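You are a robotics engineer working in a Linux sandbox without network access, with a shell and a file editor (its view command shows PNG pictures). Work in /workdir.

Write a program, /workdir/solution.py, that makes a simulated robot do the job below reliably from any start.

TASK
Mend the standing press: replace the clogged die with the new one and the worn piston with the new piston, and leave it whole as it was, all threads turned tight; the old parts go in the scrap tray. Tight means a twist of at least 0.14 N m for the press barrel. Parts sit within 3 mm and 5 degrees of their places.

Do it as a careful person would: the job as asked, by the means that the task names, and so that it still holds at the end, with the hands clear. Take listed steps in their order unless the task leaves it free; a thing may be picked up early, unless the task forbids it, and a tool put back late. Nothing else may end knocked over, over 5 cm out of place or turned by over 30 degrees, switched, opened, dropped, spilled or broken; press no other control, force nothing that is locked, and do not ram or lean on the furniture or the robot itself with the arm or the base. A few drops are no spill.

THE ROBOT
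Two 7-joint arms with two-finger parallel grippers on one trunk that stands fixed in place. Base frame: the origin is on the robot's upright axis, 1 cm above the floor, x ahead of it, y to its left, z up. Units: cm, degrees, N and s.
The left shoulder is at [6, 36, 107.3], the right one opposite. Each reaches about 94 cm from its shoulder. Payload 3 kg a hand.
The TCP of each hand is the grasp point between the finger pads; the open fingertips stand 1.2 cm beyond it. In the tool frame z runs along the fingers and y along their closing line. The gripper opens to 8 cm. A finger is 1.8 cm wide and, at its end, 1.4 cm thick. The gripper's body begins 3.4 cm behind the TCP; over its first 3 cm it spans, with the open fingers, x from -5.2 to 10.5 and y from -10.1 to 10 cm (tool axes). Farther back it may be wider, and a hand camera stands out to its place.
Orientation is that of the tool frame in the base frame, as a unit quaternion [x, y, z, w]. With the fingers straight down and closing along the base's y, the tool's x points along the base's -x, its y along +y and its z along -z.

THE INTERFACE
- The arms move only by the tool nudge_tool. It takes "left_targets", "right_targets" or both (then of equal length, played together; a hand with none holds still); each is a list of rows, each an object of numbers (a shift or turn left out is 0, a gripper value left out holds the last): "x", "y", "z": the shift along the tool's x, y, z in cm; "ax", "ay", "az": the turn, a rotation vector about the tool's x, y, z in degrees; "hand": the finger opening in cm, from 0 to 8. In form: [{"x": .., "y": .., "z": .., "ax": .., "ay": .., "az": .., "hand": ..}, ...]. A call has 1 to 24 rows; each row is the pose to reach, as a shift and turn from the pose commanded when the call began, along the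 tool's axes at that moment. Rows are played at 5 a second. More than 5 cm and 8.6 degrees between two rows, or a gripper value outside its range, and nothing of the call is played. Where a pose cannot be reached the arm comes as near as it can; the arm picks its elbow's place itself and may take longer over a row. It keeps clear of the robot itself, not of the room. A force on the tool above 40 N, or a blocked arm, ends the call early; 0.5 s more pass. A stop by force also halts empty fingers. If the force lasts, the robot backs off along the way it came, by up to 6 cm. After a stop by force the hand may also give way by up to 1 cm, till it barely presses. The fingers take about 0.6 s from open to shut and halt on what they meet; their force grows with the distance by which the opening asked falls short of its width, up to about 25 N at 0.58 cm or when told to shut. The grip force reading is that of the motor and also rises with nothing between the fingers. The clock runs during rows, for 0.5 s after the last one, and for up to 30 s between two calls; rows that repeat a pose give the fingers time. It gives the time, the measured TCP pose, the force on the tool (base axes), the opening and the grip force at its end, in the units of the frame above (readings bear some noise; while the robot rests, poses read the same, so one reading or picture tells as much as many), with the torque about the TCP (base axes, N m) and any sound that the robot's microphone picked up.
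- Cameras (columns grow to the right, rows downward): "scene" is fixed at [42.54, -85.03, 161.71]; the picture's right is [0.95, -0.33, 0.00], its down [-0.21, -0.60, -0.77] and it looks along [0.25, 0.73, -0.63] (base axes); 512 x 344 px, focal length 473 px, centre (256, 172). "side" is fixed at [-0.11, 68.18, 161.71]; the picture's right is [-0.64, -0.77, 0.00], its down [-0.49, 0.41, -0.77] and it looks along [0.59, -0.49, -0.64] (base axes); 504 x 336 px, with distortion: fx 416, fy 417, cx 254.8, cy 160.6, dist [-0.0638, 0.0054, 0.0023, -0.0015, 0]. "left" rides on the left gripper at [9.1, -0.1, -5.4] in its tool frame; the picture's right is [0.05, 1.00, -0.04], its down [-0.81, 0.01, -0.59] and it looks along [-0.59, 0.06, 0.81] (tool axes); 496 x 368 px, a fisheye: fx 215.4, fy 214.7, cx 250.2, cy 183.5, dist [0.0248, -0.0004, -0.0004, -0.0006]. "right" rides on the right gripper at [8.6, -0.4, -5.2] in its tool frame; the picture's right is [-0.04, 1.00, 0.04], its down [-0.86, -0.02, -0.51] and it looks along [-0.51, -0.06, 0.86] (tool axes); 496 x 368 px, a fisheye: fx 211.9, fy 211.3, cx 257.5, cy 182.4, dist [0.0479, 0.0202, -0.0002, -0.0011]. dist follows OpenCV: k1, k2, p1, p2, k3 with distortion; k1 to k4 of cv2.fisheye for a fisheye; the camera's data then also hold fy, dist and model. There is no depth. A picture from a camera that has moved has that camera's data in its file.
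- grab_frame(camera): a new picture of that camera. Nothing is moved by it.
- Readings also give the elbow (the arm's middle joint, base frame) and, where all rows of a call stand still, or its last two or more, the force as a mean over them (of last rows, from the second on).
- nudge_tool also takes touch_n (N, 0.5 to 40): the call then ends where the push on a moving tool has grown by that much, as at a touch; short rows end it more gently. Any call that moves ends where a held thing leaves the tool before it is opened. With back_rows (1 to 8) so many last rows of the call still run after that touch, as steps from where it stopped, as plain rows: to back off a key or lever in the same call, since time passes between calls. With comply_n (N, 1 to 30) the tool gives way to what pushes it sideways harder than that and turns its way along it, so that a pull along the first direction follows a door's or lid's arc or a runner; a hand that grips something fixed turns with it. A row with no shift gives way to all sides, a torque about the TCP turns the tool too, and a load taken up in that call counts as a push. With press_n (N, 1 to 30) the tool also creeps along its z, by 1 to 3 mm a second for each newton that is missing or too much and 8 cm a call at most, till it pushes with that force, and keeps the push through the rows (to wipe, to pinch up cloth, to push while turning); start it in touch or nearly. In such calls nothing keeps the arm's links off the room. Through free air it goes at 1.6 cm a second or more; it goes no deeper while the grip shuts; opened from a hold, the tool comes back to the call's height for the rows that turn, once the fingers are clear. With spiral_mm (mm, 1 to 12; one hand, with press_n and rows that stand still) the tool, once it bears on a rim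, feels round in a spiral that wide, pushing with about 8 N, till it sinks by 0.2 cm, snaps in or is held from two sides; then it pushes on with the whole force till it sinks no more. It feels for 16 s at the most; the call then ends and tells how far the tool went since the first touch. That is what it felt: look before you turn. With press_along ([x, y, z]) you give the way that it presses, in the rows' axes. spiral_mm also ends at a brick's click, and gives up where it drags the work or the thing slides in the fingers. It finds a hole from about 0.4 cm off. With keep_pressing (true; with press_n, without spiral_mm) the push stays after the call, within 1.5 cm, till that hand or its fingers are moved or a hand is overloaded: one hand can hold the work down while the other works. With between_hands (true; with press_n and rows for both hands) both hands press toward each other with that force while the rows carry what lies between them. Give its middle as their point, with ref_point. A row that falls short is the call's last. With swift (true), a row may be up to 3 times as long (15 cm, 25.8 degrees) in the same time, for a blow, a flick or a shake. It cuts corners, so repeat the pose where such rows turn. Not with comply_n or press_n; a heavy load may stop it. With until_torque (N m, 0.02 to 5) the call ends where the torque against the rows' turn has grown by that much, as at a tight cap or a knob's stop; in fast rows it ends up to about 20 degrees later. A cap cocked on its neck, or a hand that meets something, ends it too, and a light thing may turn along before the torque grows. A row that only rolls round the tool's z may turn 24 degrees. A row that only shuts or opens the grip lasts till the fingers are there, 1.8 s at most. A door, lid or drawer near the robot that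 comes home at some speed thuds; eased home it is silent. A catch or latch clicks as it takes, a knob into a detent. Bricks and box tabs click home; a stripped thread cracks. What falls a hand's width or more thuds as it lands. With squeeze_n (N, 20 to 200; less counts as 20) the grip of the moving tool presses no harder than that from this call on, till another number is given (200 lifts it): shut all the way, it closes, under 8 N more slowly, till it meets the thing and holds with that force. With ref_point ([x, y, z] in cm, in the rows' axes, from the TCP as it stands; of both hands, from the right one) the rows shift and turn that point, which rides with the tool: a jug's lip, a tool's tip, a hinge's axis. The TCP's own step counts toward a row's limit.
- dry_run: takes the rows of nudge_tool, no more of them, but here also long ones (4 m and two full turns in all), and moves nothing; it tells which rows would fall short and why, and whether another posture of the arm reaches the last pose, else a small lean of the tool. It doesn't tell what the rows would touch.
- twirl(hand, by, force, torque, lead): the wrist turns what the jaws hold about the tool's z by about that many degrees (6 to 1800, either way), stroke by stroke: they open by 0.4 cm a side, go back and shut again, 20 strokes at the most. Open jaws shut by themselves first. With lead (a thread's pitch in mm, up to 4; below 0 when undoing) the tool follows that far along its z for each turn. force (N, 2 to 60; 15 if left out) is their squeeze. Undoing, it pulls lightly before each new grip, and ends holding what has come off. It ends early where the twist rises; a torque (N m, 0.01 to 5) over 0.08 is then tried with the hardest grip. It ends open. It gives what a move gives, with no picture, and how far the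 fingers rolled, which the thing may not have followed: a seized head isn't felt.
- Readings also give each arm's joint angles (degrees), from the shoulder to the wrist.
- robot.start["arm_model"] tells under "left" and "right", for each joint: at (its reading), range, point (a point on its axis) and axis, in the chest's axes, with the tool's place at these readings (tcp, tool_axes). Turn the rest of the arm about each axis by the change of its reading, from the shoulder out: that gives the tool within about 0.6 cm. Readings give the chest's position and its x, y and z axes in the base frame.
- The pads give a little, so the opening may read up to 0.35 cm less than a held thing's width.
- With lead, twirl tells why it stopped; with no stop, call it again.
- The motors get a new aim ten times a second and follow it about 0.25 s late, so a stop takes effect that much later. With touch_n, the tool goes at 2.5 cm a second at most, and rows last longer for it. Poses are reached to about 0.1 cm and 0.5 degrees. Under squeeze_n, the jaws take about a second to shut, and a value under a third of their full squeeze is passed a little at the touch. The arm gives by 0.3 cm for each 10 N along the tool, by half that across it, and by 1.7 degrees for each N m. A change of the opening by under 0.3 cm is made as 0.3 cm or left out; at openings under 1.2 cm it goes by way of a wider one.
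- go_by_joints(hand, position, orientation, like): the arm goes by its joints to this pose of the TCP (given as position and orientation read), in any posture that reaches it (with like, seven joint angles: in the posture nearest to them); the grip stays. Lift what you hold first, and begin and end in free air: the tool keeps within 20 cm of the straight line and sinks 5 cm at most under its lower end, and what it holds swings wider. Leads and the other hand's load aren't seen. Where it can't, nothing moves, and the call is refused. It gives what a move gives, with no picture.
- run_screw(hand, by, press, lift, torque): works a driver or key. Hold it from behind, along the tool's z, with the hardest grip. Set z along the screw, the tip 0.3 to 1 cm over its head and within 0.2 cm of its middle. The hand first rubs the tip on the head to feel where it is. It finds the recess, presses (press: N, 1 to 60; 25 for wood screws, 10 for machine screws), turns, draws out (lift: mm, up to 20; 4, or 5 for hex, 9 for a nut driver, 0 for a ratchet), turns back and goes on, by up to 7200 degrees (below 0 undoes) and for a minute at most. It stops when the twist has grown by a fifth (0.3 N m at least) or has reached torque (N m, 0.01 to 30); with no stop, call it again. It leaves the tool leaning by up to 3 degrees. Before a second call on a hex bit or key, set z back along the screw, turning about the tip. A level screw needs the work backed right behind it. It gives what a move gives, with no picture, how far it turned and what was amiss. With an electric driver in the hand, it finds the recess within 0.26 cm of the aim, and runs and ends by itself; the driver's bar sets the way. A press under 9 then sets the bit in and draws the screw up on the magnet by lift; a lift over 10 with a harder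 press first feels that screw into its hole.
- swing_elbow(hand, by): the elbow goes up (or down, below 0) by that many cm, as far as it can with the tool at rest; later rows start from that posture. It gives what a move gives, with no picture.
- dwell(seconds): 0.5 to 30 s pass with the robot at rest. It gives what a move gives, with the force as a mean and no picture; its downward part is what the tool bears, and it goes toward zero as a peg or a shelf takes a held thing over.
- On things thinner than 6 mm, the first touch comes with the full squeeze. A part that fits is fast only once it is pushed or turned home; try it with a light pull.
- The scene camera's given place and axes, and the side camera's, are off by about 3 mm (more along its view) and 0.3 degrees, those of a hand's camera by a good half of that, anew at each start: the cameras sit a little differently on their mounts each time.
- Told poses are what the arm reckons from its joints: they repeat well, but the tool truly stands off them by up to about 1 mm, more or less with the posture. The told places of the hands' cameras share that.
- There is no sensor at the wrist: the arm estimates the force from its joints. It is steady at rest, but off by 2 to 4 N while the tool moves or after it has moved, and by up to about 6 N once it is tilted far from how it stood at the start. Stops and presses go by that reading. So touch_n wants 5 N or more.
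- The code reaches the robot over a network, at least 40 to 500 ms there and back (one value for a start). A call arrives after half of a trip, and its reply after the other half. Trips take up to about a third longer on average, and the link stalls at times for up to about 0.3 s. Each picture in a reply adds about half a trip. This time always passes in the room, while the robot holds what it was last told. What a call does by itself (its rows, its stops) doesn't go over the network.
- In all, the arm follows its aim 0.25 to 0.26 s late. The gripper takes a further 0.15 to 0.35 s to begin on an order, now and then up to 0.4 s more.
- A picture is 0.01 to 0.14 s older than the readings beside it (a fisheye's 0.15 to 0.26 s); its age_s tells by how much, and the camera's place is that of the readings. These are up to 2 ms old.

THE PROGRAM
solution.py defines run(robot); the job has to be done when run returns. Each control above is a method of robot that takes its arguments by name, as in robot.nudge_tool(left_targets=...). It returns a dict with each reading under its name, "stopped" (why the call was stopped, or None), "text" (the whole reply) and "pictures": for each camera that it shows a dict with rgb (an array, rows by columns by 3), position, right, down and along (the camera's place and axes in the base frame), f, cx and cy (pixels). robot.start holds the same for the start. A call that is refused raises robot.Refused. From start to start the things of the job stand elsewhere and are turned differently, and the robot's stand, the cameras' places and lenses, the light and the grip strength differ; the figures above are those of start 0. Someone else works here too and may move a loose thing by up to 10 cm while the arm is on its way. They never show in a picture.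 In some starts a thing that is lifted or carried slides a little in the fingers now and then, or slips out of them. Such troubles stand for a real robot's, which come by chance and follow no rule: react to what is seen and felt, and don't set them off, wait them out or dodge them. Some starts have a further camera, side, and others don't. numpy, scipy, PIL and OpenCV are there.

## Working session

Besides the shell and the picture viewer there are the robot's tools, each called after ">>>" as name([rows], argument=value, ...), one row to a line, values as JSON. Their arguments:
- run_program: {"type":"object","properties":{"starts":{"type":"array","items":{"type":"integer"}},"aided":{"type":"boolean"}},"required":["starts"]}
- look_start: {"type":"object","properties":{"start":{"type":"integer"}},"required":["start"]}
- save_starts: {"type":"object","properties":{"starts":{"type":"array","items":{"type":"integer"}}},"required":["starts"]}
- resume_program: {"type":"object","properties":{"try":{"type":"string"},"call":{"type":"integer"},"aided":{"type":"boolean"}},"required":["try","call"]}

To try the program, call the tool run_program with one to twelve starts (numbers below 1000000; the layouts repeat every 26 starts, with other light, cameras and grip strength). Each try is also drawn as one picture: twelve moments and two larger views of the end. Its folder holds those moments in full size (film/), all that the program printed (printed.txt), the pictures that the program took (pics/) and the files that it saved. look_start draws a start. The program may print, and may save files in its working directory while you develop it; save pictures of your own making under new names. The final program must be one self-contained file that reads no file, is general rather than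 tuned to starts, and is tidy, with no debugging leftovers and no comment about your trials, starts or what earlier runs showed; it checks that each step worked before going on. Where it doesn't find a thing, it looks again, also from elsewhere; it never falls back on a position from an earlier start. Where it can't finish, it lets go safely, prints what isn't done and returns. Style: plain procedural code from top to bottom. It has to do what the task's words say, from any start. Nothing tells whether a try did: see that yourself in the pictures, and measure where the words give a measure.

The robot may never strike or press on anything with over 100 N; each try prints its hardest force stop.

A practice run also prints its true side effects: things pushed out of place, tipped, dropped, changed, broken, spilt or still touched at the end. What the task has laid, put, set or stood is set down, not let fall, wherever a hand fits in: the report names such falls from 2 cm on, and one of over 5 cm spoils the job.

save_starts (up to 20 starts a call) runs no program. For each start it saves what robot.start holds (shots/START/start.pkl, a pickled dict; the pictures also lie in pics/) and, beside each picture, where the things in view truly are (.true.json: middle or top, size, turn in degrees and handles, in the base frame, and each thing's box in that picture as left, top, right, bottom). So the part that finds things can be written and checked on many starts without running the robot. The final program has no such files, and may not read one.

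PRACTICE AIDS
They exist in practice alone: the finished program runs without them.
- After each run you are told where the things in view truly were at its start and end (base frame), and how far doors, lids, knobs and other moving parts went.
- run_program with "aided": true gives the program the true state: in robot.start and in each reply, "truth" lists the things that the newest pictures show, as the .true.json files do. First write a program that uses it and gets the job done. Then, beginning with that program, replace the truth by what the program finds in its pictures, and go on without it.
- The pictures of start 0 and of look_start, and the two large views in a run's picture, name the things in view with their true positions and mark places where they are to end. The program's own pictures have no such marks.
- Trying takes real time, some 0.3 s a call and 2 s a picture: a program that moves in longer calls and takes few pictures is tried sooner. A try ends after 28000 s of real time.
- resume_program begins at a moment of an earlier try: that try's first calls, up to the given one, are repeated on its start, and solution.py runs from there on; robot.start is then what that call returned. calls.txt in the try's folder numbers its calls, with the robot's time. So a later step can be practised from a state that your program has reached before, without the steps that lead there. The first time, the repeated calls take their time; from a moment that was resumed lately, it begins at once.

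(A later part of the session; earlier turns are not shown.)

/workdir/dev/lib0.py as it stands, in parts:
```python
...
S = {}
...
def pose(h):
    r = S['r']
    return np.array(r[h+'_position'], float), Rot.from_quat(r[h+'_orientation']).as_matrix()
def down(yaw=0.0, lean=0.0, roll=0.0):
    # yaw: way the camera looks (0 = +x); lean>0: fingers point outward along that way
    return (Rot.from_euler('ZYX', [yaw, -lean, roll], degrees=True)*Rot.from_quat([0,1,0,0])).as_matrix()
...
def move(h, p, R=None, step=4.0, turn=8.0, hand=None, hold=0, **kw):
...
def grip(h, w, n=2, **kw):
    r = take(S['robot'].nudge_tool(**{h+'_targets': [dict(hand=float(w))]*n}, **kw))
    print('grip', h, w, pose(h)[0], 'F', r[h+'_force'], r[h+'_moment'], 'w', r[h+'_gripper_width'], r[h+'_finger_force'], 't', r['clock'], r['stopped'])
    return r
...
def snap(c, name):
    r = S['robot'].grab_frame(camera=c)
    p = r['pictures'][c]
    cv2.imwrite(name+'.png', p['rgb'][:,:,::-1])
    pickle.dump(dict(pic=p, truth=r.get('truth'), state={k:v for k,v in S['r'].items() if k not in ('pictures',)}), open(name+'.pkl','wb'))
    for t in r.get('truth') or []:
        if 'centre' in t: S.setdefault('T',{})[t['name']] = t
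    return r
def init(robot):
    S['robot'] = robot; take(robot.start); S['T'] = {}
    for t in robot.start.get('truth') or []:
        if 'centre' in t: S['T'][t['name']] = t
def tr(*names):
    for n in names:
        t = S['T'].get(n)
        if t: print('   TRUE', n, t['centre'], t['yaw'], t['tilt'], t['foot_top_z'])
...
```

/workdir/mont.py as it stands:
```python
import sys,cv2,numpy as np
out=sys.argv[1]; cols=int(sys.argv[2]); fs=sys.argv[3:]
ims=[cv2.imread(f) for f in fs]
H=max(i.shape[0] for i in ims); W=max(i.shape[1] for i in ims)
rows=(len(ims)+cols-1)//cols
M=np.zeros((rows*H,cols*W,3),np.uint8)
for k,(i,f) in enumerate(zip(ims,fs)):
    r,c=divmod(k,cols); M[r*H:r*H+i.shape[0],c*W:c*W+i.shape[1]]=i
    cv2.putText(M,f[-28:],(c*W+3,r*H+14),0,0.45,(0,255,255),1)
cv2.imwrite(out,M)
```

>>> resume_program(try="004_start0", call=44, aided=true)

```text
start 0: the program ran to its end; ended at 167 s after 71 calls; force stops 0; side effects: hp die old is still touched; picture: runs/007_start0/film.png
truly, at the start (base frame, cm): press stand middle [66.0, 9.6, 80.5], turned -87.0 degrees; new die middle [80.2, 30.3, 74.9], turned -109.0 degrees; new piston middle [67.2, 27.4, 76.4], turned -162.0 degrees; press bar middle [66.0, 9.6, 86.7], turned -87.0 degrees; press barrel middle [66.0, 9.6, 80.8], turned -87.0 degrees; worn piston middle [66.0, 9.6, 82.7], turned -87.0 degrees; scrap tray top [71.0, -13.9, 73.5], turned -90.0 degrees; scrap tray middle [71.0, -13.9, 74.6], turned -90.0 degrees; metal ring mould middle [77.0, 6.4, 74.0], turned -95.0 degrees
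truly, at the end (base frame, cm): press stand middle [66.0, 9.6, 80.5], turned -87.0 degrees; new die middle [80.2, 30.3, 74.9], turned -109.0 degrees; new piston middle [67.2, 27.4, 76.4], turned -162.0 degrees; press bar middle [66.0, 55.0, 77.9], turned -88.0 degrees; press barrel middle [78.0, 17.0, 76.4], turned -95.0 degrees; clogged die middle [65.9, 9.6, 87.0], turned -87.0 degrees; worn piston middle [69.0, -9.7, 76.9], turned -112.0 degrees; scrap tray top [71.0, -13.9, 73.5], turned -90.0 degrees; metal ring mould middle [77.0, 6.4, 74.0], turned -95.0 degrees; scrap tray middle [71.0, -13.9, 74.6], turned -90.0 degrees; spares block middle [76.3, 31.9, 74.4], turned -88.0 degrees; square tray middle [73.0, -36.6, 74.4], turned -85.0 degrees; metal ring mould middle [90.2, -20.0, 74.0], turned -152.0 degrees
4, -1.6] [0.13, -0.01, -0.09] w 2.96 24.3 t 128.3 None []
move right [ 60  -5 100] err [0.02 0.04 0.02] [ 0.05 -0.37  0.06] F [-1.0, -1.0, 0.2] [0.03, 0.0, 0.12] w 8.0 0.0 t 131.5 None []
move right [60  0 96] err [-0.07  0.   -0.03] [-0.13  0.26  0.13] F [-1.7, -2.6, 0.3] [-0.08, -0.07, -0.08] w 8.0 0.0 t 133.2 None []
move right [ 55 -10 100] err [-0.02  0.03 -0.02] [ 0.07  0.11 -0.2 ] F [-0.2, -3.0, 0.6] [0.13, 0.03, 0.1] w 8.0 0.1 t 135.7 None []
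move right [ 50 -25 105] err [ 0.01 -0.03 -0.01] [ 0.04 -0.23  0.04] F [-1.0, -1.2, -0.6] [0.2, 0.06, -0.04] w 8.0 0.1 t 138.5 None []
move left [78 17 97] err [0.01 0.01 0.04] [-0.06 -0.34  0.08] F [-0.9, -1.2, -1.0] [0.05, -0.15, -0.03] w 2.96 24.8 t 141.0 None []
move left [78 17 80] err [-0.07  0.04 -0.08] [0.02 0.11 0.19] F [-0.6, -0.9, -0.2] [0.2, -0.04, -0.02] w 2.96 25.2 t 142.8 None []
move left [78.  17.  78.5] err [-0.03  0.01  0.04] [0.02 0.11 0.19] F [-0.5, 1.0, -0.8] [-0.06, -0.04, -0.02] w 2.96 25.1 t 145.4 None []
grip left 5 [77.97 17.01 78.56] F [-0.9, -0.3, -1.0] [0.1, -0.08, -0.02] w 5.04 0.0 t 146.6 None
move left [78 17 95] err [ 0.02  0.02 -0.01] [-0.02 -0.11  0.19] F [-0.7, 0.1, -1.9] [-0.02, -0.05, 0.12] w 5.04 0.0 t 148.2 None []
move left [66.   9.6 95. ] err [ 0.06  0.   -0.02] [-0.11 -0.11  0.  ] F [0.1, -1.1, 0.7] [0.22, -0.04, 0.08] w 5.04 0.1 t 150.6 None []
move left [66.   9.6 86. ] err [0.01 0.07 0.02] [-0.01  0.34  0.21] F [1.9, 0.2, 0.2] [0.08, 0.22, -0.11] w 5.04 0.1 t 151.8 None []
move left [66.   9.6 81. ] err [-0.05 -0.03 -0.01] [-0.11 -0.   -0.25] F [-1.3, 0.0, 0.2] [0.04, -0.19, -0.06] w 5.04 0.0 t 155.9 None []
move left [66.   9.6 79.7] err [ 0.04 -0.01  0.04] [-0.11 -0.   -0.25] F [-0.3, 0.2, -0.7] [0.04, 0.04, 0.01] w 5.04 0.1 t 158.5 None []
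grip left 0 [66.03  9.57 79.74] F [0.1, -0.2, 0.2] [0.12, -0.02, 0.03] w 2.82 25.4 t 161.2 None
   TRUE press barrel [78.0, 17.0, 76.4] -95.0 0 [73.0, 79.7]
   TRUE press stand [66.0, 9.6, 80.5] -87.0 0 [73.0, 88.0]
   TRUE clogged die [66.0, 9.6, 78.7] -87.0 0 [78.0, 79.4]
move left [66.   9.6 82. ] err [-0.04  0.02  0.  ] [ 0.46 -0.22  0.32] F [-0.4, 0.4, -0.3] [-0.06, -0.03, -0.07] w 2.82 24.6 t 165.2 None []
   TRUE press barrel [78.0, 17.0, 76.4] -95.0 0 [73.0, 79.7]
   TRUE press stand [66.0, 9.6, 80.5] -87.0 0 [73.0, 88.0]
   TRUE clogged die [66.0, 9.6, 80.9] -87.0 1 [80.2, 81.6]
move left [66.   9.6 88. ] err [-0.04 -0.01  0.03] [-0.11 -0.   -0.25] F [-0.8, -0.9, 1.1] [0.29, -0.07, 0.05] w 2.82 25.0 t 166.6 None []
```

```bash
cd /workdir; cd runs/007_start0; head -64 printed.txt | cut -c1-280;  python3 ../../mont.py ../../v/a.png 3 h0.png h1.png g[2-8].png
```

```text
move left [66.   9.6 83.7] err [ 0.08  0.04 -0.04] [-0.04  0.11 -0.12] F [0.2, 0.5, 1.6] [0.08, 0.09, -0.02] w 4.98 0.0 t 64.7 None []
grip left 0 [66.08  9.64 83.67] F [0.5, 0.2, 2.2] [0.08, 0.1, 0.0] w 3.0 25.2 t 66.5 None
roll left -3 [66.11  9.67 83.63] yaw -137.1 F [-0.9, 1.7, 7.7] [0.18, 0.34, 0.0] w 2.98 q7 -99.4 t 69.1 None ['stops so far: 1, the hardest at 40 N']
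   TRUE press barrel [66.0, 9.6, 80.8] -87.0 0 [77.5, 84.1]
   TRUE press stand [66.0, 9.6, 80.5] -87.0 0 [73.0, 88.0]
roll left -3 [66.11  9.72 83.59] yaw -133.6 F [-1.4, 0.3, 10.6] [0.29, -0.04, -0.03] w 2.96 q7 -96.1 t 70.3 None ['stops so far: 1, the hardest at 40 N']
   TRUE press barrel [66.0, 9.6, 80.8] -87.0 0 [77.5, 84.1]
   TRUE press stand [66.0, 9.6, 80.5] -87.0 0 [73.0, 88.0]
roll left -3 [66.11  9.7  83.59] yaw -131.3 F [-2.0, 2.6, 8.6] [0.2, -0.16, -0.34] w 2.94 q7 -94.2 t 71.5 None ['stops so far: 1, the hardest at 40 N']
   TRUE press barrel [66.0, 9.6, 80.8] -86.0 0 [77.5, 84.1]
   TRUE press stand [66.0, 9.6, 80.5] -87.0 0 [73.0, 88.0]
roll left -3 [66.13  9.68 83.59] yaw -128.3 F [-1.0, 4.5, 10.7] [-0.02, 0.15, -0.24] w 2.94 q7 -91.4 t 72.7 None ['stops so far: 1, the hardest at 40 N']
   TRUE press barrel [66.1, 9.6, 80.8] -83.0 0 [77.5, 84.1]
   TRUE press stand [66.1, 9.6, 80.5] -87.0 0 [73.0, 88.0]
roll left -3 [66.13  9.68 83.59] yaw -125.4 F [-1.0, 2.8, 10.8] [0.1, 0.03, -0.32] w 2.94 q7 -88.9 t 73.9 None ['stops so far: 1, the hardest at 40 N']
   TRUE press barrel [66.1, 9.6, 80.8] -80.0 0 [77.5, 84.1]
   TRUE press stand [66.1, 9.6, 80.5] -87.0 0 [73.0, 88.0]
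roll left -3 [66.12  9.69 83.59] yaw -122.4 F [-1.6, 1.7, 9.6] [0.08, 0.15, -0.28] w 2.92 q7 -86.2 t 75.0 None ['stops so far: 1, the hardest at 40 N']
   TRUE press barrel [66.1, 9.6, 80.8] -77.0 0 [77.5, 84.1]
   TRUE press stand [66.1, 9.6, 80.5] -87.0 0 [73.0, 88.0]
roll left -3 [66.11  9.69 83.59] yaw -119.2 F [-0.6, 3.7, 8.0] [0.07, 0.14, -0.16] w 2.92 q7 -83.3 t 76.2 None ['stops so far: 1, the hardest at 40 N']
   TRUE press barrel [66.1, 9.6, 80.8] -74.0 0 [77.5, 84.1]
   TRUE press stand [66.1, 9.6, 80.5] -87.0 0 [73.0, 88.0]
roll left -3 [66.11  9.69 83.59] yaw -116.2 F [-5.1, 4.6, 13.2] [0.09, 0.13, -0.25] w 2.92 q7 -80.6 t 77.4 None ['stops so far: 1, the hardest at 40 N']
   TRUE press barrel [66.1, 9.6, 80.8] -71.0 0 [77.5, 84.1]
   TRUE press stand [66.1, 9.6, 80.5] -87.0 0 [73.0, 88.0]
roll left -216 [66.2   9.38 83.67] yaw 100.0 F [-0.1, -3.7, 12.8] [0.2, 0.22, -0.01] w 2.94 q7 113.0 t 80.4 None ['stops so far: 1, the hardest at 40 N']
   TRUE press barrel [66.2, 9.5, 80.9] 145.0 0 [77.6, 84.2]
   TRUE press stand [66.2, 9.5, 80.5] -87.0 0 [73.0, 88.0]
grip left 5 [66.21  9.38 83.67] F [-0.2, -0.3, 1.4] [0.07, -0.03, 0.0] w 5.02 0.0 t 82.0 None
roll left 240 [66.06  9.59 83.15] yaw -139.9 F [-0.2, -0.9, 0.7] [0.17, -0.09, 0.0] w 5.02 q7 -100.8 t 85.2 None ['stops so far: 1, the hardest at 40 N']
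grip left 0 [66.04  9.58 83.12] F [-2.3, -0.3, -0.5] [-0.17, -0.2, 0.05] w 2.94 25.3 t 86.9 None
roll left -240 [66.07  9.68 83.21] yaw 100.5 F [0.0, 0.5, 4.2] [0.17, 0.03, -0.02] w 2.94 q7 113.7 t 89.9 None ['stops so far: 1, the hardest at 40 N']
   TRUE press barrel [66.1, 9.6, 81.0] 25.0 0 [77.7, 84.3]
   TRUE press stand [66.1, 9.6, 80.5] -87.0 0 [73.0, 88.0]
grip left 5 [66.06  9.64 83.1 ] F [0.4, 2.0, 1.7] [0.01, -0.04, -0.06] w 5.04 0.0 t 91.3 None
roll left 240 [66.1   9.61 83.21] yaw -140.0 F [0.7, -0.1, -0.9] [0.07, 0.16, -0.01] w 5.04 q7 -101.0 t 94.5 None ['stops so far: 1, the hardest at 40 N']
grip left 0 [66.1   9.63 83.21] F [0.7, -0.3, 0.0] [0.09, 0.15, -0.06] w 2.94 24.8 t 96.2 None
roll left -240 [66.07  9.63 83.31] yaw 100.2 F [-1.9, -1.5, 4.3] [0.11, -0.03, -0.01] w 2.94 q7 113.1 t 99.2 None ['stops so far: 1, the hardest at 40 N']
   TRUE press barrel [66.1, 9.7, 81.1] -95.0 0 [77.8, 84.4]
   TRUE press stand [66.1, 9.7, 80.5] -87.0 0 [73.0, 88.0]
grip left 5 [66.08  9.63 83.19] F [-1.9, -0.2, 1.8] [0.06, -0.19, 0.0] w 5.04 0.0 t 100.6 None
roll left 240 [66.06  9.64 83.3 ] yaw -140.0 F [-1.0, -0.3, 0.1] [0.1, -0.07, -0.03] w 5.04 q7 -101.4 t 103.8 None ['stops so far: 1, the hardest at 40 N']
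grip left 0 [66.06  9.63 83.29] F [-1.1, -0.4, 0.3] [0.1, -0.08, -0.01] w 2.94 24.5 t 105.7 None
roll left -240 [66.07  9.69 83.38] yaw 100.4 F [2.5, 0.4, 4.2] [0.11, 0.33, -0.24] w 2.94 q7 113.7 t 108.7 None ['stops so far: 1, the hardest at 40 N']
   TRUE press barrel [66.1, 9.7, 81.2] 145.0 0 [77.9, 84.5]
   TRUE press stand [66.1, 9.7, 80.5] -87.0 0 [73.0, 88.0]
grip left 5 [66.03  9.59 83.26] F [1.2, -1.1, 1.3] [0.21, 0.14, -0.1] w 5.04 0.0 t 110.1 None
roll left 240 [66.07  9.59 83.44] yaw -140.1 F [-0.8, -0.9, 0.8] [0.11, -0.1, 0.11] w 5.04 q7 -100.7 t 113.2 None ['stops so far: 1, the hardest at 40 N']
grip left 0 [66.07  9.64 83.36] F [-1.0, -0.2, -0.6] [-0.02, -0.19, -0.04] w 2.96 24.9 t 115.0 None
roll left -240 [66.03  9.6  83.41] yaw 100.1 F [1.2, 0.6, 0.1] [0.03, -0.19, -0.04] w 2.96 q7 113.3 t 118.7 None ['stops so far: 1, the hardest at 40 N']
   TRUE press barrel [66.0, 9.7, 81.3] 26.0 1 [77.9, 84.6]
   TRUE press stand [66.1, 9.7, 80.5] -87.0 0 [73.0, 88.0]
move left [66.    9.6  84.41] err [-0.1   0.02 -0.02] [0.29 0.35 0.14] F [-0.7, 0.5, -1.4] [-0.01, -0.04, -0.1] w 2.96 25.0 t 120.7 None []
   TRUE press barrel [65.9, 9.7, 82.3] 26.0 1 [78.9, 85.6]
   TRUE press stand [66.0, 9.7, 80.5] -87.0 0 [73.0, 88.0]
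move left [66.   9.6 97. ] err [ 0.02  0.03 -0.02] [ 0.16  0.01 -0.02] F [0.3, -0.7, -1.3] [0.06, 0.03, 0.0] w 2.96 25.0 t 122.3 None []
move left [66.   9.6 97. ] err [-0.01  0.02  0.08] [-0.36 -0.05  0.08] F [0.3, -1.2, -2.2] [0.33, -0.01, -0.18] w 2.96 25.1 t 125.9 None []
move left [ 60   5 105] err [-0.04  0.04 -0.02] [ 0.08 -0.08  0.16] F [-0.6, -0.4, -1.6] [0.13, -0.01, -0.09] w 2.96 24.3 t 128.3 None []
move right [ 60  -5 100] err [0.02 0.04 0.02] [ 0.05 -0.37  0.06] F [-1.0, -1.0, 0.2] [0.03, 0.0, 0.12] w 8.0 0.0 t 131.5 None []
move right [60  0 96] err [-0.07  0.   -0.03] [-0.13  0.26  0.13] F [-1.7, -2.6, 0.3] [-0.08, -0.07, -0.08] w 8.0 0.0 t 133.2 None []
move right [ 55 -10 100] err [-0.02  0.03 -0.02] [ 0.07  0.11 -0.2 ] F [-0.2, -3.0, 0.6] [0.13, 0.03, 0.1] w 8.0 0.1 t 135.7 None []
move right [ 50 -25 105] err [ 0.01 -0.03 -0.01] [ 0.04 -0.23  0.04] F [-1.0, -1.2, -0.6] [0.2, 0.06, -0.04] w 8.0 0.1 t 138.5 None []
move left [78 17 97] err [0.01 0.01 0.04] [-0.06 -0.34  0.08] F [-0.9, -1.2, -1.0] [0.05, -0.15, -0.03] w 2.96 24.8 t 141.0 None []
```

View /workdir/v/a.png

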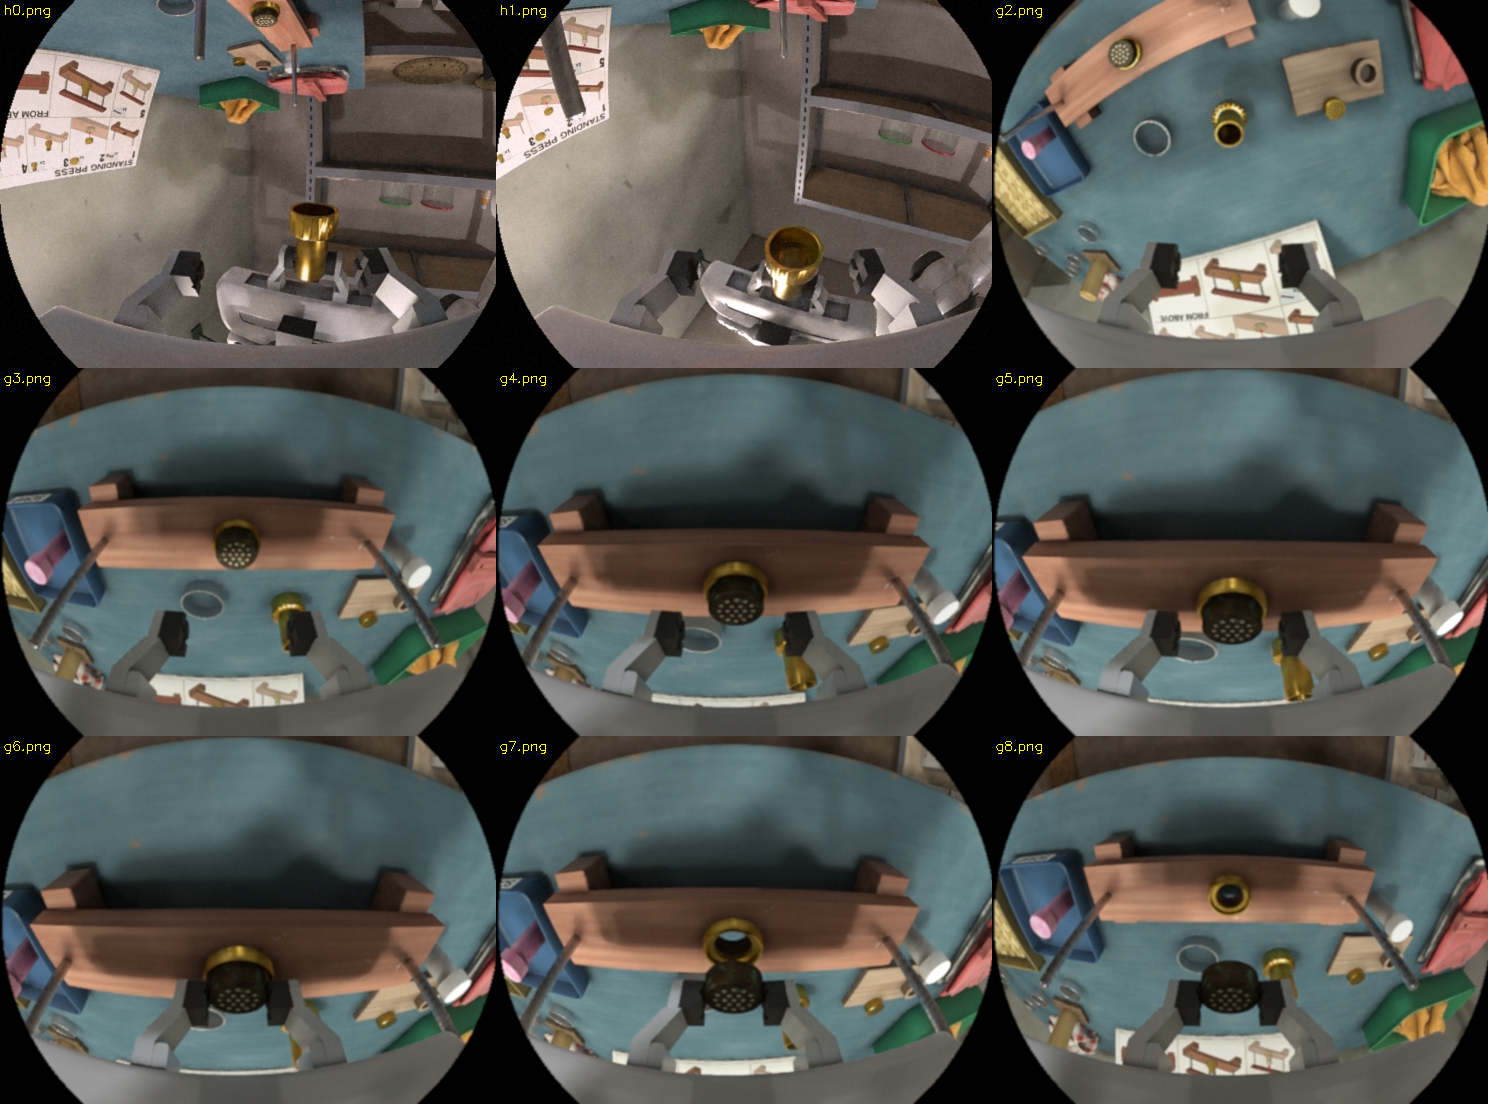

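```bash
cd /workdir; cat > dev/e6.py <<'E'
def run(robot):
    init(robot); T = S['T']
    c = np.array([66.0,9.6,0]); yaw = 3
    def P(z):
        c = T['press stand']['centre']
        return np.array([c[0], c[1], z])
    snap('left','x')
    move('left', P(92), down(yaw))
    move('left', P(84)+[7,0,0], down(yaw)); snap('left','s0')
    move('left', P(84), down(yaw));
    move('left', P(84), down(yaw-30));
    move('left', P(92), down(yaw-30))
    move('left', [60,5,105], down(-90));
    move('right', [60,0,98], down(70,80)); snap('right','h0')
    move('right', [55,-10,100], down(70,70));
    move('right', [50,-25,105], down(20,0));
    move('left', [67.5,-14.5,92], down(-90))
    move('left', [67.5,-14.5,82], down(-90))
    move('left', [84,20,92], down(-20))
    move('left', [83,22,84], down(-90))
    move('left', [60,40,92], down(-90))
    move('left', [62,37,76], down(-90))
    move('left', [62,37,74], down(-90), step=0.1, touch_n=5)
    grip('left', 5, 1)
    move('left', [62,37,92], down(-90))
    move('left', P(92), down(yaw))
    move('left', P(80), down(yaw))
    move('left', P(78), down(yaw), step=0.1, touch_n=5)
    move('left', P(pose('left')[0][2]+0.1), down(yaw))
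    grip('left', 0, 1); snap('left','s1')
    grip('left', 5, 1)
    move('left', P(80.5), down(yaw), hand=2.6)
    move('left', P(78), down(yaw), step=0.1, touch_n=5)
    move('left', P(92), down(yaw), hand=5)
    d = np.array([80.2,30.3,74.9])
    move('left', d+[0,0,17], down(0))
    move('left', d+[0,0,3], down(0))
    move('left', d+[0,0,1.15], down(0), step=0.3)
    grip('left', 0, 1); snap('left','s2'); tr('new die')
    move('left', d+[0,0,17], down(0)); snap('left','s3'); tr('new die')
    move('left', P(92), down(yaw))
    for off in (0.4, 0.3, 0.2, 0.1):
        move('left', P(81)+[0,off,0], down(yaw)); snap('left','s4'); tr('new die', 'press stand')
        move('left', P(79)+[0,off,0], down(yaw), step=0.1, touch_n=6); snap('left','s5'); tr('new die', 'press stand')
        move('left', pose('left')[0]+[0,0,1.2], down(yaw))
    move('left', P(81), down(yaw))
    move('left', P(79), down(yaw), step=0.1, touch_n=6); snap('left','s6'); tr('new die', 'press stand')
    for k in range(1,5):
        move('left', pose('left')[0]+[0,0.07,0.02], down(yaw)); snap('left','x'); tr('new die', 'press stand')
    grip('left', 5, 1)
    move('left', P(92), down(yaw)); snap('left','s7'); tr('new die', 'press stand')
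    move('left', [78,17,92], down(-20))
    move('left', [78,17,81], down(-20))
    move('left', [78,17,79.2], down(-20), step=0.5)
    grip('left', 0, 1)
    move('left', [78,17,97], down(-20))
    move('left', P(97), down(100))
    for off in (0.4, 0.3, 0.2, 0.1, 0):
        move('left', P(86.5)+[0,off,0], down(100)); snap('left','x'); tr('press barrel', 'press stand')
        move('left', P(83)+[0,off,0], down(100), step=0.1, touch_n=6); snap('left','s8'); tr('press barrel', 'press stand')
        if off: move('left', pose('left')[0]+[0,0,2.5], down(100))
E
cat dev/lib0.py dev/e6.py > solution.py
```

```text
(no output)
```

>>> resume_program(try="007_start0", call=115, aided=true)

```text
start 0: the program ran to its end; ended at 317 s after 107 calls; force stops 0; side effects: hp barrel is still touched; picture: runs/008_start0/film.png
truly, at the start (base frame, cm): press stand middle [66.0, 9.6, 80.5], turned -87.0 degrees; new die middle [80.2, 30.3, 74.9], turned -109.0 degrees; new piston middle [67.2, 27.4, 76.4], turned -162.0 degrees; press bar middle [66.0, 9.6, 86.7], turned -87.0 degrees; press barrel middle [66.0, 9.6, 80.8], turned -87.0 degrees; worn piston middle [66.0, 9.6, 82.7], turned -87.0 degrees; scrap tray top [71.0, -13.9, 73.5], turned -90.0 degrees; scrap tray middle [71.0, -13.9, 74.6], turned -90.0 degrees; metal ring mould middle [77.0, 6.4, 74.0], turned -95.0 degrees
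truly, at the end (base frame, cm): press stand middle [65.8, 9.7, 80.5], turned -90.0 degrees; new die middle [65.9, 9.8, 78.8], turned -99.0 degrees; new piston middle [67.2, 27.4, 76.4], turned -162.0 degrees; press bar middle [66.0, 55.0, 77.9], turned -88.0 degrees; press barrel middle [65.9, 9.9, 81.6], turned 25.0 degrees; clogged die middle [62.1, 37.1, 73.7], turned -180.0 degrees; worn piston middle [69.0, -9.7, 76.9], turned -112.0 degrees; scrap tray top [71.0, -13.9, 73.5], turned -90.0 degrees; metal ring mould middle [77.0, 6.4, 74.0], turned -95.0 degrees; scrap tray middle [71.0, -13.9, 74.6], turned -90.0 degrees; spares block middle [76.3, 31.9, 74.4], turned -88.0 degrees; metal ring mould middle [90.2, -20.0, 74.0], turned -152.0 degrees; square tray middle [73.0, -36.6, 74.4], turned -85.0 degrees
[78.3, 84.9]
   TRUE press stand [66.0, 9.9, 80.5] -87.0 0 [73.0, 88.0]
move left [65.99 10.23 86.98] err [ 0.    0.03 -0.09] [ 0.15  0.18 -0.18] F [0.4, 1.0, -0.7] [-0.08, 0.03, -0.1] w 2.92 24.8 t 293.4 None []
move left [66.  10.1 86.5] err [-0.03 -0.01  0.11] [-0.06 -0.25  0.3 ] F [1.3, 0.3, -0.7] [0.09, 0.17, 0.01] w 2.92 25.1 t 294.3 None []
   TRUE press barrel [66.0, 10.1, 83.7] 25.0 1 [80.4, 87.1]
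   TRUE press stand [66.0, 9.9, 80.5] -87.0 0 [73.0, 88.0]
move left [66.  10.1 83. ] err [ 0.01 -0.03  1.47] [ 0.06  0.25 -0.18] F [-1.4, -1.8, 0.2] [0.2, -0.02, -0.03] w 2.92 25.0 t 300.8 stopped in row 6 (left hand): the force on the tool changed by as much as was asked; the commanded pose now lies on the row's line, as far along as the tool got []
   TRUE press barrel [66.0, 10.1, 81.6] 25.0 0 [78.3, 84.9]
   TRUE press stand [66.0, 9.9, 80.5] -87.0 0 [73.0, 88.0]
move left [66.01 10.07 86.97] err [-0.04 -0.05  0.04] [ 0.24  0.1  -0.18] F [-0.5, -0.2, 0.3] [0.01, -0.07, 0.01] w 2.92 25.2 t 302.0 None []
move left [66.  10.  86.5] err [-0.02 -0.01 -0.02] [-0.05 -0.41  0.3 ] F [-0.7, 0.1, -2.2] [0.05, -0.06, 0.03] w 2.92 25.5 t 302.8 None []
   TRUE press barrel [66.0, 10.0, 83.6] 25.0 1 [80.3, 86.9]
   TRUE press stand [66.0, 9.9, 80.5] -87.0 0 [73.0, 88.0]
move left [66. 10. 83.] err [-0.05  0.02  1.15] [ 0.16  0.01 -0.18] F [0.1, 1.6, -0.5] [0.06, 0.06, -0.04] w 2.92 25.0 t 309.2 stopped in row 5 (left hand): the force on the tool changed by as much as was asked; the commanded pose now lies on the row's line, as far along as the tool got []
   TRUE press barrel [65.9, 10.1, 81.3] 25.0 0 [78.0, 84.6]
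   TRUE press stand [65.9, 10.1, 80.5] -87.0 0 [73.0, 88.0]
move left [65.95 10.02 86.65] err [-0.01 -0.06  0.21] [ 0.01 -0.16 -0.18] F [0.7, 1.1, -1.3] [0.07, 0.0, -0.02] w 2.92 24.7 t 310.2 None []
move left [65.9 10.1 86.5] err [ 0.03  0.06 -0.1 ] [ 0.09 -0.07  0.39] F [-0.4, -0.5, -1.8] [0.16, -0.2, 0.0] w 2.92 24.7 t 311.0 None []
   TRUE press barrel [65.9, 10.2, 83.5] 25.0 0 [80.2, 86.8]
   TRUE press stand [65.8, 9.7, 80.5] -90.0 0 [73.0, 88.0]
move left [65.8  9.7 83. ] err [0.06 0.15 1.51] [ 0.09 -0.07  0.39] F [0.7, 0.9, -1.2] [0.01, 0.04, 0.06] w 2.92 25.2 t 316.4 stopped in row 20 (left hand): the force on the tool changed by as much as was asked; the commanded pose now lies on the row's line, as far along as the tool got []
   TRUE press barrel [65.9, 9.9, 81.6] 25.0 0 [78.3, 84.9]
   TRUE press stand [65.8, 9.7, 80.5] -90.0 0 [73.0, 88.0]
```

```bash
cd /workdir; cd runs/008_start0; sed -e 's/the force on the tool changed by as much.*/TOUCH/' -e 's/ None \[\]//' printed.txt | sed -n '12,110p' | cut -c1-200;  python3 ../../mont.py ../../v/a.png 3 h0.png s[0-7].png; tail -3 calls.txt
```

```text
move left [84 20 92] err [ 0.05  0.01 -0.06] [ 0.15  0.21 -0.17] F [-0.3, -1.2, -0.2] [0.16, -0.13, 0.03] w 2.82 24.8 t 189.9
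move left [83 22 84] err [-0.04 -0.03 -0.01] [-0.24  0.08  0.16] F [-1.2, 0.1, -0.8] [0.13, -0.21, -0.04] w 2.82 25.0 t 192.4
move left [60 40 92] err [0.05 0.04 0.02] [-0.    0.16  0.16] F [-0.2, -0.6, 1.2] [0.14, -0.04, -0.06] w 2.82 24.5 t 194.7
move left [62 37 76] err [ 0.13 -0.04  0.  ] [-0.08 -0.24 -0.4 ] F [1.7, -0.4, -0.4] [0.14, 0.14, -0.01] w 2.82 25.2 t 196.3
move left [62 37 74] err [0.06 0.01 0.82] [-0.08 -0.08 -0.16] F [0.1, -2.5, 0.9] [0.29, 0.01, -0.1] w 2.82 25.0 t 199.9 stopped in row 15 (left hand): TOUCH
grip left 5 [62.05 37.   74.82] F [-1.0, -1.7, 1.0] [0.21, -0.09, -0.12] w 5.02 0.1 t 201.1 None
move left [62 37 92] err [-0.03 -0.03 -0.02] [0.08 0.08 0.16] F [-0.8, -0.2, -1.8] [0.1, -0.07, 0.03] w 5.02 0.1 t 202.7
move left [66.   9.6 92. ] err [-0.13 -0.03 -0.08] [ 0.46 -0.1  -0.25] F [0.1, -0.5, 0.3] [0.1, -0.01, -0.04] w 5.02 0.1 t 205.8
move left [66.   9.6 80. ] err [ 0.01 -0.09  0.01] [-0.23 -0.01  0.09] F [0.6, 0.7, -0.2] [0.02, 0.01, -0.02] w 5.02 0.1 t 207.1
move left [66.   9.6 78. ] err [ 0.   -0.02  0.72] [-0.11 -0.    0.09] F [-0.9, -0.1, 4.8] [0.22, 0.14, 0.08] w 5.02 0.3 t 211.2 stopped in row 17 (left hand): TOUCH
move left [66.    9.6  78.82] err [-0.01  0.08 -0.02] [-0.11 -0.   -0.36] F [0.4, 0.2, 0.0] [-0.05, 0.02, -0.04] w 5.02 0.0 t 212.0
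grip left 0 [65.99  9.68 78.8 ] F [0.2, 0.7, -0.2] [-0.31, 0.0, -0.13] w 3.54 25.2 t 213.7 None
grip left 5 [65.99  9.68 78.8 ] F [0.4, 0.3, 0.0] [-0.04, 0.03, -0.05] w 5.04 0.1 t 215.1 None
move left [65.9  9.7 80.5] err [ 0.   -0.06 -0.05] [-0.11 -0.    0.09] F [-1.2, -0.2, -1.1] [0.16, -0.09, 0.02] w 2.64 0.0 t 216.4
move left [65.9  9.7 78. ] err [0.02 0.02 1.5 ] [0.   0.   0.09] F [-0.4, -0.2, 1.9] [0.03, -0.04, -0.03] w 2.64 0.0 t 219.7 stopped in row 13 (left hand): TOUCH
move left [65.9  9.7 92. ] err [-0.06  0.   -0.08] [0.   0.   0.09] F [-0.1, 0.3, 1.3] [0.1, -0.03, -0.08] w 5.04 0.0 t 221.1
move left [80.2 30.3 91.9] err [ 0.07 -0.12  0.02] [ 0.    0.34 -0.11] F [0.5, -0.1, 2.6] [0.06, 0.04, 0.01] w 5.04 0.1 t 223.1
move left [80.2 30.3 77.9] err [0.12 0.11 0.07] [ 0.11  0.   -0.11] F [-0.3, -1.1, 1.3] [0.2, 0.05, 0.1] w 5.04 0.0 t 224.5
move left [80.2  30.3  76.05] err [-0.03 -0.01 -0.01] [ 0.23  0.   -0.11] F [0.3, 0.7, -0.8] [0.02, 0.07, -0.03] w 5.04 0.0 t 226.5
grip left 0 [80.18 30.28 76.05] F [1.6, -0.3, -1.0] [0.14, 0.2, -0.02] w 2.82 25.0 t 228.4 None
   TRUE new die [80.2, 30.3, 74.9] -109.0 0 [74.2, 75.6]
move left [80.2 30.3 91.9] err [-0.05 -0.01  0.01] [0.11 0.23 0.23] F [0.8, 1.2, -2.1] [-0.02, 0.12, -0.08] w 2.82 25.0 t 230.0
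   TRUE new die [80.2, 30.3, 90.7] -108.0 0 [90.1, 91.4]
move left [65.9  9.7 92. ] err [0.04 0.04 0.01] [ 0.11  0.   -0.02] F [-1.5, -0.6, -1.7] [0.27, -0.13, -0.06] w 2.82 25.3 t 232.2
move left [65.9 10.1 81. ] err [ 0.08 -0.11  0.01] [-0.11 -0.23 -0.14] F [-0.9, -0.1, -0.9] [-0.06, -0.08, -0.09] w 2.82 25.2 t 233.6
   TRUE new die [66.0, 10.0, 79.8] -106.0 0 [79.2, 80.5]
   TRUE press stand [65.9, 9.7, 80.5] -87.0 0 [73.0, 88.0]
move left [65.9 10.1 79. ] err [ 0.05 -0.03  1.14] [-0.11 -0.12 -0.02] F [-1.7, -0.4, 0.2] [0.09, -0.14, 0.06] w 2.82 25.3 t 237.0 stopped in row 13 (left hand): TOUCH
   TRUE new die [66.0, 10.1, 79.0] -105.0 0 [78.3, 79.7]
   TRUE press stand [65.9, 9.7, 80.5] -87.0 0 [73.0, 88.0]
move left [65.95 10.07 81.34] err [-0.08  0.05 -0.1 ] [ 0.   -0.11 -0.02] F [1.4, -0.8, -2.7] [0.16, 0.2, 0.06] w 2.82 25.2 t 238.0
move left [65.9 10.  81. ] err [ 0.03 -0.02  0.11] [-0.11 -0.12 -0.02] F [0.5, 0.7, -0.8] [0.06, 0.06, -0.01] w 2.82 25.1 t 238.8
   TRUE new die [66.0, 10.0, 79.9] -105.0 0 [79.3, 80.6]
   TRUE press stand [65.9, 9.7, 80.5] -87.0 0 [73.0, 88.0]
move left [65.9 10.  79. ] err [ 0.03 -0.02  1.13] [ 0.11  0.35 -0.02] F [0.3, 1.4, 0.9] [-0.07, -0.02, 0.12] w 2.82 25.2 t 241.9 stopped in row 12 (left hand): TOUCH
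   TRUE new die [65.9, 10.0, 79.0] -105.0 0 [78.3, 79.7]
   TRUE press stand [65.9, 9.7, 80.5] -87.0 0 [73.0, 88.0]
move left [65.93  9.98 81.33] err [-0.05  0.03 -0.04] [ 0.   -0.11 -0.02] F [0.6, -0.4, -0.1] [-0.01, 0.06, 0.08] w 2.82 24.6 t 242.9
move left [65.9  9.9 81. ] err [ 0.02 -0.03  0.05] [-0.11 -0.12 -0.02] F [1.6, -1.1, 0.6] [0.2, 0.2, 0.05] w 2.82 25.3 t 243.7
   TRUE new die [65.9, 9.9, 79.9] -105.0 0 [79.2, 80.5]
   TRUE press stand [65.9, 9.7, 80.5] -87.0 0 [73.0, 88.0]
move left [65.9  9.9 79. ] err [ 0.   -0.03  1.15] [ 0.   -0.11 -0.02] F [1.3, 0.8, 3.1] [0.01, 0.17, 0.07] w 2.82 24.6 t 247.1 stopped in row 13 (left hand): TOUCH
   TRUE new die [65.9, 9.9, 79.0] -105.0 0 [78.3, 79.7]
   TRUE press stand [65.9, 9.7, 80.5] -87.0 0 [73.0, 88.0]
move left [65.9   9.87 81.35] err [-0.05  0.04 -0.09] [0.11 0.23 0.44] F [-2.0, -0.2, -0.5] [0.09, -0.26, -0.01] w 2.82 25.4 t 248.1
move left [65.9  9.8 81. ] err [ 0.09 -0.04  0.06] [-0.11 -0.12 -0.14] F [0.2, 0.0, -0.4] [0.04, 0.0, 0.0] w 2.82 24.9 t 248.9
   TRUE new die [66.0, 9.8, 79.9] -105.0 0 [79.2, 80.6]
   TRUE press stand [65.9, 9.7, 80.5] -87.0 0 [73.0, 88.0]
move left [65.9  9.8 79. ] err [0.04 0.01 1.13] [-0.11 -0.23 -0.14] F [-0.8, 0.3, 0.7] [0.05, -0.1, -0.02] w 2.82 24.7 t 252.4 stopped in row 13 (left hand): TOUCH
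   TRUE new die [66.0, 9.8, 79.0] -105.0 0 [78.3, 79.7]
   TRUE press stand [65.9, 9.7, 80.5] -87.0 0 [73.0, 88.0]
move left [65.94  9.81 81.33] err [-0.04 -0.01 -0.07] [ 0.11  0.35 -0.14] F [-1.4, 0.4, -1.4] [0.04, -0.04, -0.12] w 2.82 25.4 t 253.4
move left [65.9  9.7 81. ] err [-0.02  0.02  0.11] [-0.11 -0.23 -0.14] F [-1.5, -0.2, 0.0] [0.09, -0.16, 0.01] w 2.82 24.9 t 254.2
move left [65.9  9.7 79. ] err [ 0.06 -0.03  0.74] [-0.11 -0.23 -0.02] F [0.0, -1.2, 0.3] [0.15, -0.03, -0.05] w 2.82 25.3 t 258.5 stopped in row 19 (left hand): TOUCH
   TRUE new die [66.0, 9.7, 78.6] -105.0 0 [77.9, 79.3]
   TRUE press stand [65.9, 9.7, 80.5] -87.0 0 [73.0, 88.0]
move left [65.96  9.74 79.76] err [-0.06  0.01  0.  ] [0.11 0.35 0.55] F [-2.1, -0.8, 1.4] [0.01, -0.19, -0.09] w 2.82 24.8 t 259.5
   TRUE new die [65.9, 9.8, 78.6] -105.0 0 [77.9, 79.3]
   TRUE press stand [65.9, 9.7, 80.5] -87.0 0 [73.0, 88.0]
move left [65.9   9.82 79.78] err [-0.01 -0.03 -0.02] [-0.11 -0.12 -0.14] F [0.3, -0.3, 1.5] [0.0, 0.05, -0.12] w 2.82 24.5 t 260.5
   TRUE new die [65.9, 9.8, 78.6] -105.0 0 [77.9, 79.3]
   TRUE press stand [65.9, 9.8, 80.5] -87.0 0 [73.0, 88.0]
move left [65.89  9.86 79.78] err [0.07 0.01 0.02] [-0.01  0.23 -0.14] F [-0.1, 0.4, 0.5] [0.06, -0.01, -0.15] w 2.82 25.0 t 261.5
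   TRUE new die [66.0, 9.9, 78.6] -105.0 0 [77.9, 79.3]
   TRUE press stand [66.0, 9.8, 80.5] -87.0 0 [73.0, 88.0]
move left [65.96  9.94 79.82] err [-0.02  0.01 -0.07] [-0.23 -0.12 -0.14] F [-0.9, -0.9, -1.5] [0.04, -0.11, -0.12] w 2.82 25.3 t 262.5
   TRUE new die [66.0, 10.0, 78.6] -105.0 0 [77.9, 79.3]
   TRUE press stand [66.0, 9.9, 80.5] -87.0 0 [73.0, 88.0]
grip left 5 [65.95  9.97 79.76] F [-0.7, 0.4, -0.3] [0.06, -0.12, -0.12] w 5.02 0.0 t 263.9 None
move left [66.   9.9 92. ] err [-0.04 -0.02  0.  ] [0.34 0.01 0.32] F [0.3, -0.4, 0.4] [0.11, 0.01, 0.07] w 5.02 0.1 t 265.3
   TRUE new die [66.0, 10.0, 78.6] -106.0 0 [77.9, 79.3]
   TRUE press stand [66.0, 9.9, 80.5] -87.0 0 [73.0, 88.0]
move left [78 17 92] err [ 0.01 -0.04  0.04] [ 0.13  0.09 -0.15] F [-0.3, 0.4, -1.0] [0.07, -0.21, -0.07] w 5.02 0.0 t 267.1
move left [78 17 81] err [ 0.05 -0.09 -0.07] [ 0.13  0.09 -0.04] F [-1.0, 0.4, -1.4] [0.06, -0.16, -0.04] w 5.02 0.0 t 268.4
move left [78.  17.  79.2] err [-0.02 -0.01  0.09] [-0.49 -0.15 -0.04] F [0.1, 0.5, -1.3] [0.0, 0.0, -0.02] w 5.02 0.0 t 269.9
grip left 0 [77.96 17.   79.28] F [-0.4, -0.2, -0.8] [0.12, -0.03, -0.02] w 2.92 25.0 t 271.1 None
move left [78 17 97] err [ 0.04  0.04 -0.09] [-0.07  0.25  0.08] F [-0.3, 1.1, -0.8] [-0.01, -0.09, 0.0] w 2.94 25.3 t 272.7
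move left [66.   9.9 97. ] err [0.03 0.   0.02] [ 0.1  -0.24 -0.02] F [-0.8, 1.1, -1.1] [0.01, -0.13, 0.01] w 2.94 25.2 t 276.3
move left [66.  10.3 86.5] err [-0.09 -0.04  0.05] [ 0.18 -0.15 -0.18] F [-0.1, 1.7, 0.3] [-0.16, -0.01, 0.04] w 2.94 25.4 t 277.5
   TRUE press barrel [66.0, 10.3, 83.6] 25.0 1 [80.3, 87.0]
   TRUE press stand [66.0, 9.9, 80.5] -87.0 0 [73.0, 88.0]
move left [66.  10.3 83. ] err [0.06 0.03 1.51] [-0.2   0.47  0.3 ] F [-0.8, -0.4, -2.4] [0.2, 0.03, 0.11] w 2.94 25.0 t 284.1 stopped in row 5 (left hand): TOUCH
   TRUE press barrel [66.0, 10.4, 81.6] 25.0 1 [78.3, 84.9]
   TRUE press stand [66.0, 9.9, 80.5] -87.0 0 [73.0, 88.0]
move left [66.06 10.33 87.01] err [-0.05  0.05 -0.03] [ 0.09 -0.07 -0.18] F [0.5, 0.2, -1.6] [0.08, 0.05, -0.09] w 2.94 24.6 t 285.1
move left [66.  10.2 86.5] err [-0.06 -0.05  0.  ] [ 0.1  -0.24 -0.18] F [-1.3, 0.6, -1.3] [-0.04, -0.12, 0.0] w 2.94 24.9 t 285.9
   TRUE press barrel [66.0, 10.2, 83.6] 25.0 1 [80.3, 86.9]
   TRUE press stand [66.0, 9.9, 80.5] -87.0 0 [73.0, 88.0]
move left [66.  10.2 83. ] err [-0.01  0.03  1.48] [-0.35  0.29 -0.18] F [-2.4, 0.0, -2.0] [0.14, -0.28, 0.01] w 2.92 24.5 t 292.4 stopped in row 6 (left hand): TOUCH
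   TRUE press barrel [66.0, 10.2, 81.6] 25.0 1 [78.3, 84.9]
   TRUE press stand [66.0, 9.9, 80.5] -87.0 0 [73.0, 88.0]
move left [65.99 10.23 86.98] err [ 0.    0.03 -0.09] [ 0.15  0.18 -0.18] F [0.4, 1.0, -0.7] [-0.08, 0.03, -0.1] w 2.92 24.8 t 293.4
move left [66.  10.1 86.5] err [-0.03 -0.01  0.11] [-0.06 -0.25  0.3 ] F [1.3, 0.3, -0.7] [0.09, 0.17, 0.01] w 2.92 25.1 t 294.3
   TRUE press barrel [66.0, 10.1, 83.7] 25.0 1 [80.4, 87.1]
   TRUE press stand [66.0, 9.9, 80.5] -87.0 0 [73.0, 88.0]
move left [66.  10.1 83. ] err [ 0.01 -0.03  1.47] [ 0.06  0.25 -0.18] F [-1.4, -1.8, 0.2] [0.2, -0.02, -0.03] w 2.92 25.0 t 300.8 stopped in row 6 (left hand): TOUCH
   TRUE press barrel [66.0, 10.1, 81.6] 25.0 0 [78.3, 84.9]
   TRUE press stand [66.0, 9.9, 80.5] -87.0 0 [73.0, 88.0]
move left [66.01 10.07 86.97] err [-0.04 -0.05  0.04] [ 0.24  0.1  -0.18] F [-0.5, -0.2, 0.3] [0.01, -0.07, 0.01] w 2.92 25.2 t 302.0
220 311.1 s grab_frame
221 316.4 s nudge_tool
222 316.5 s grab_frame
```

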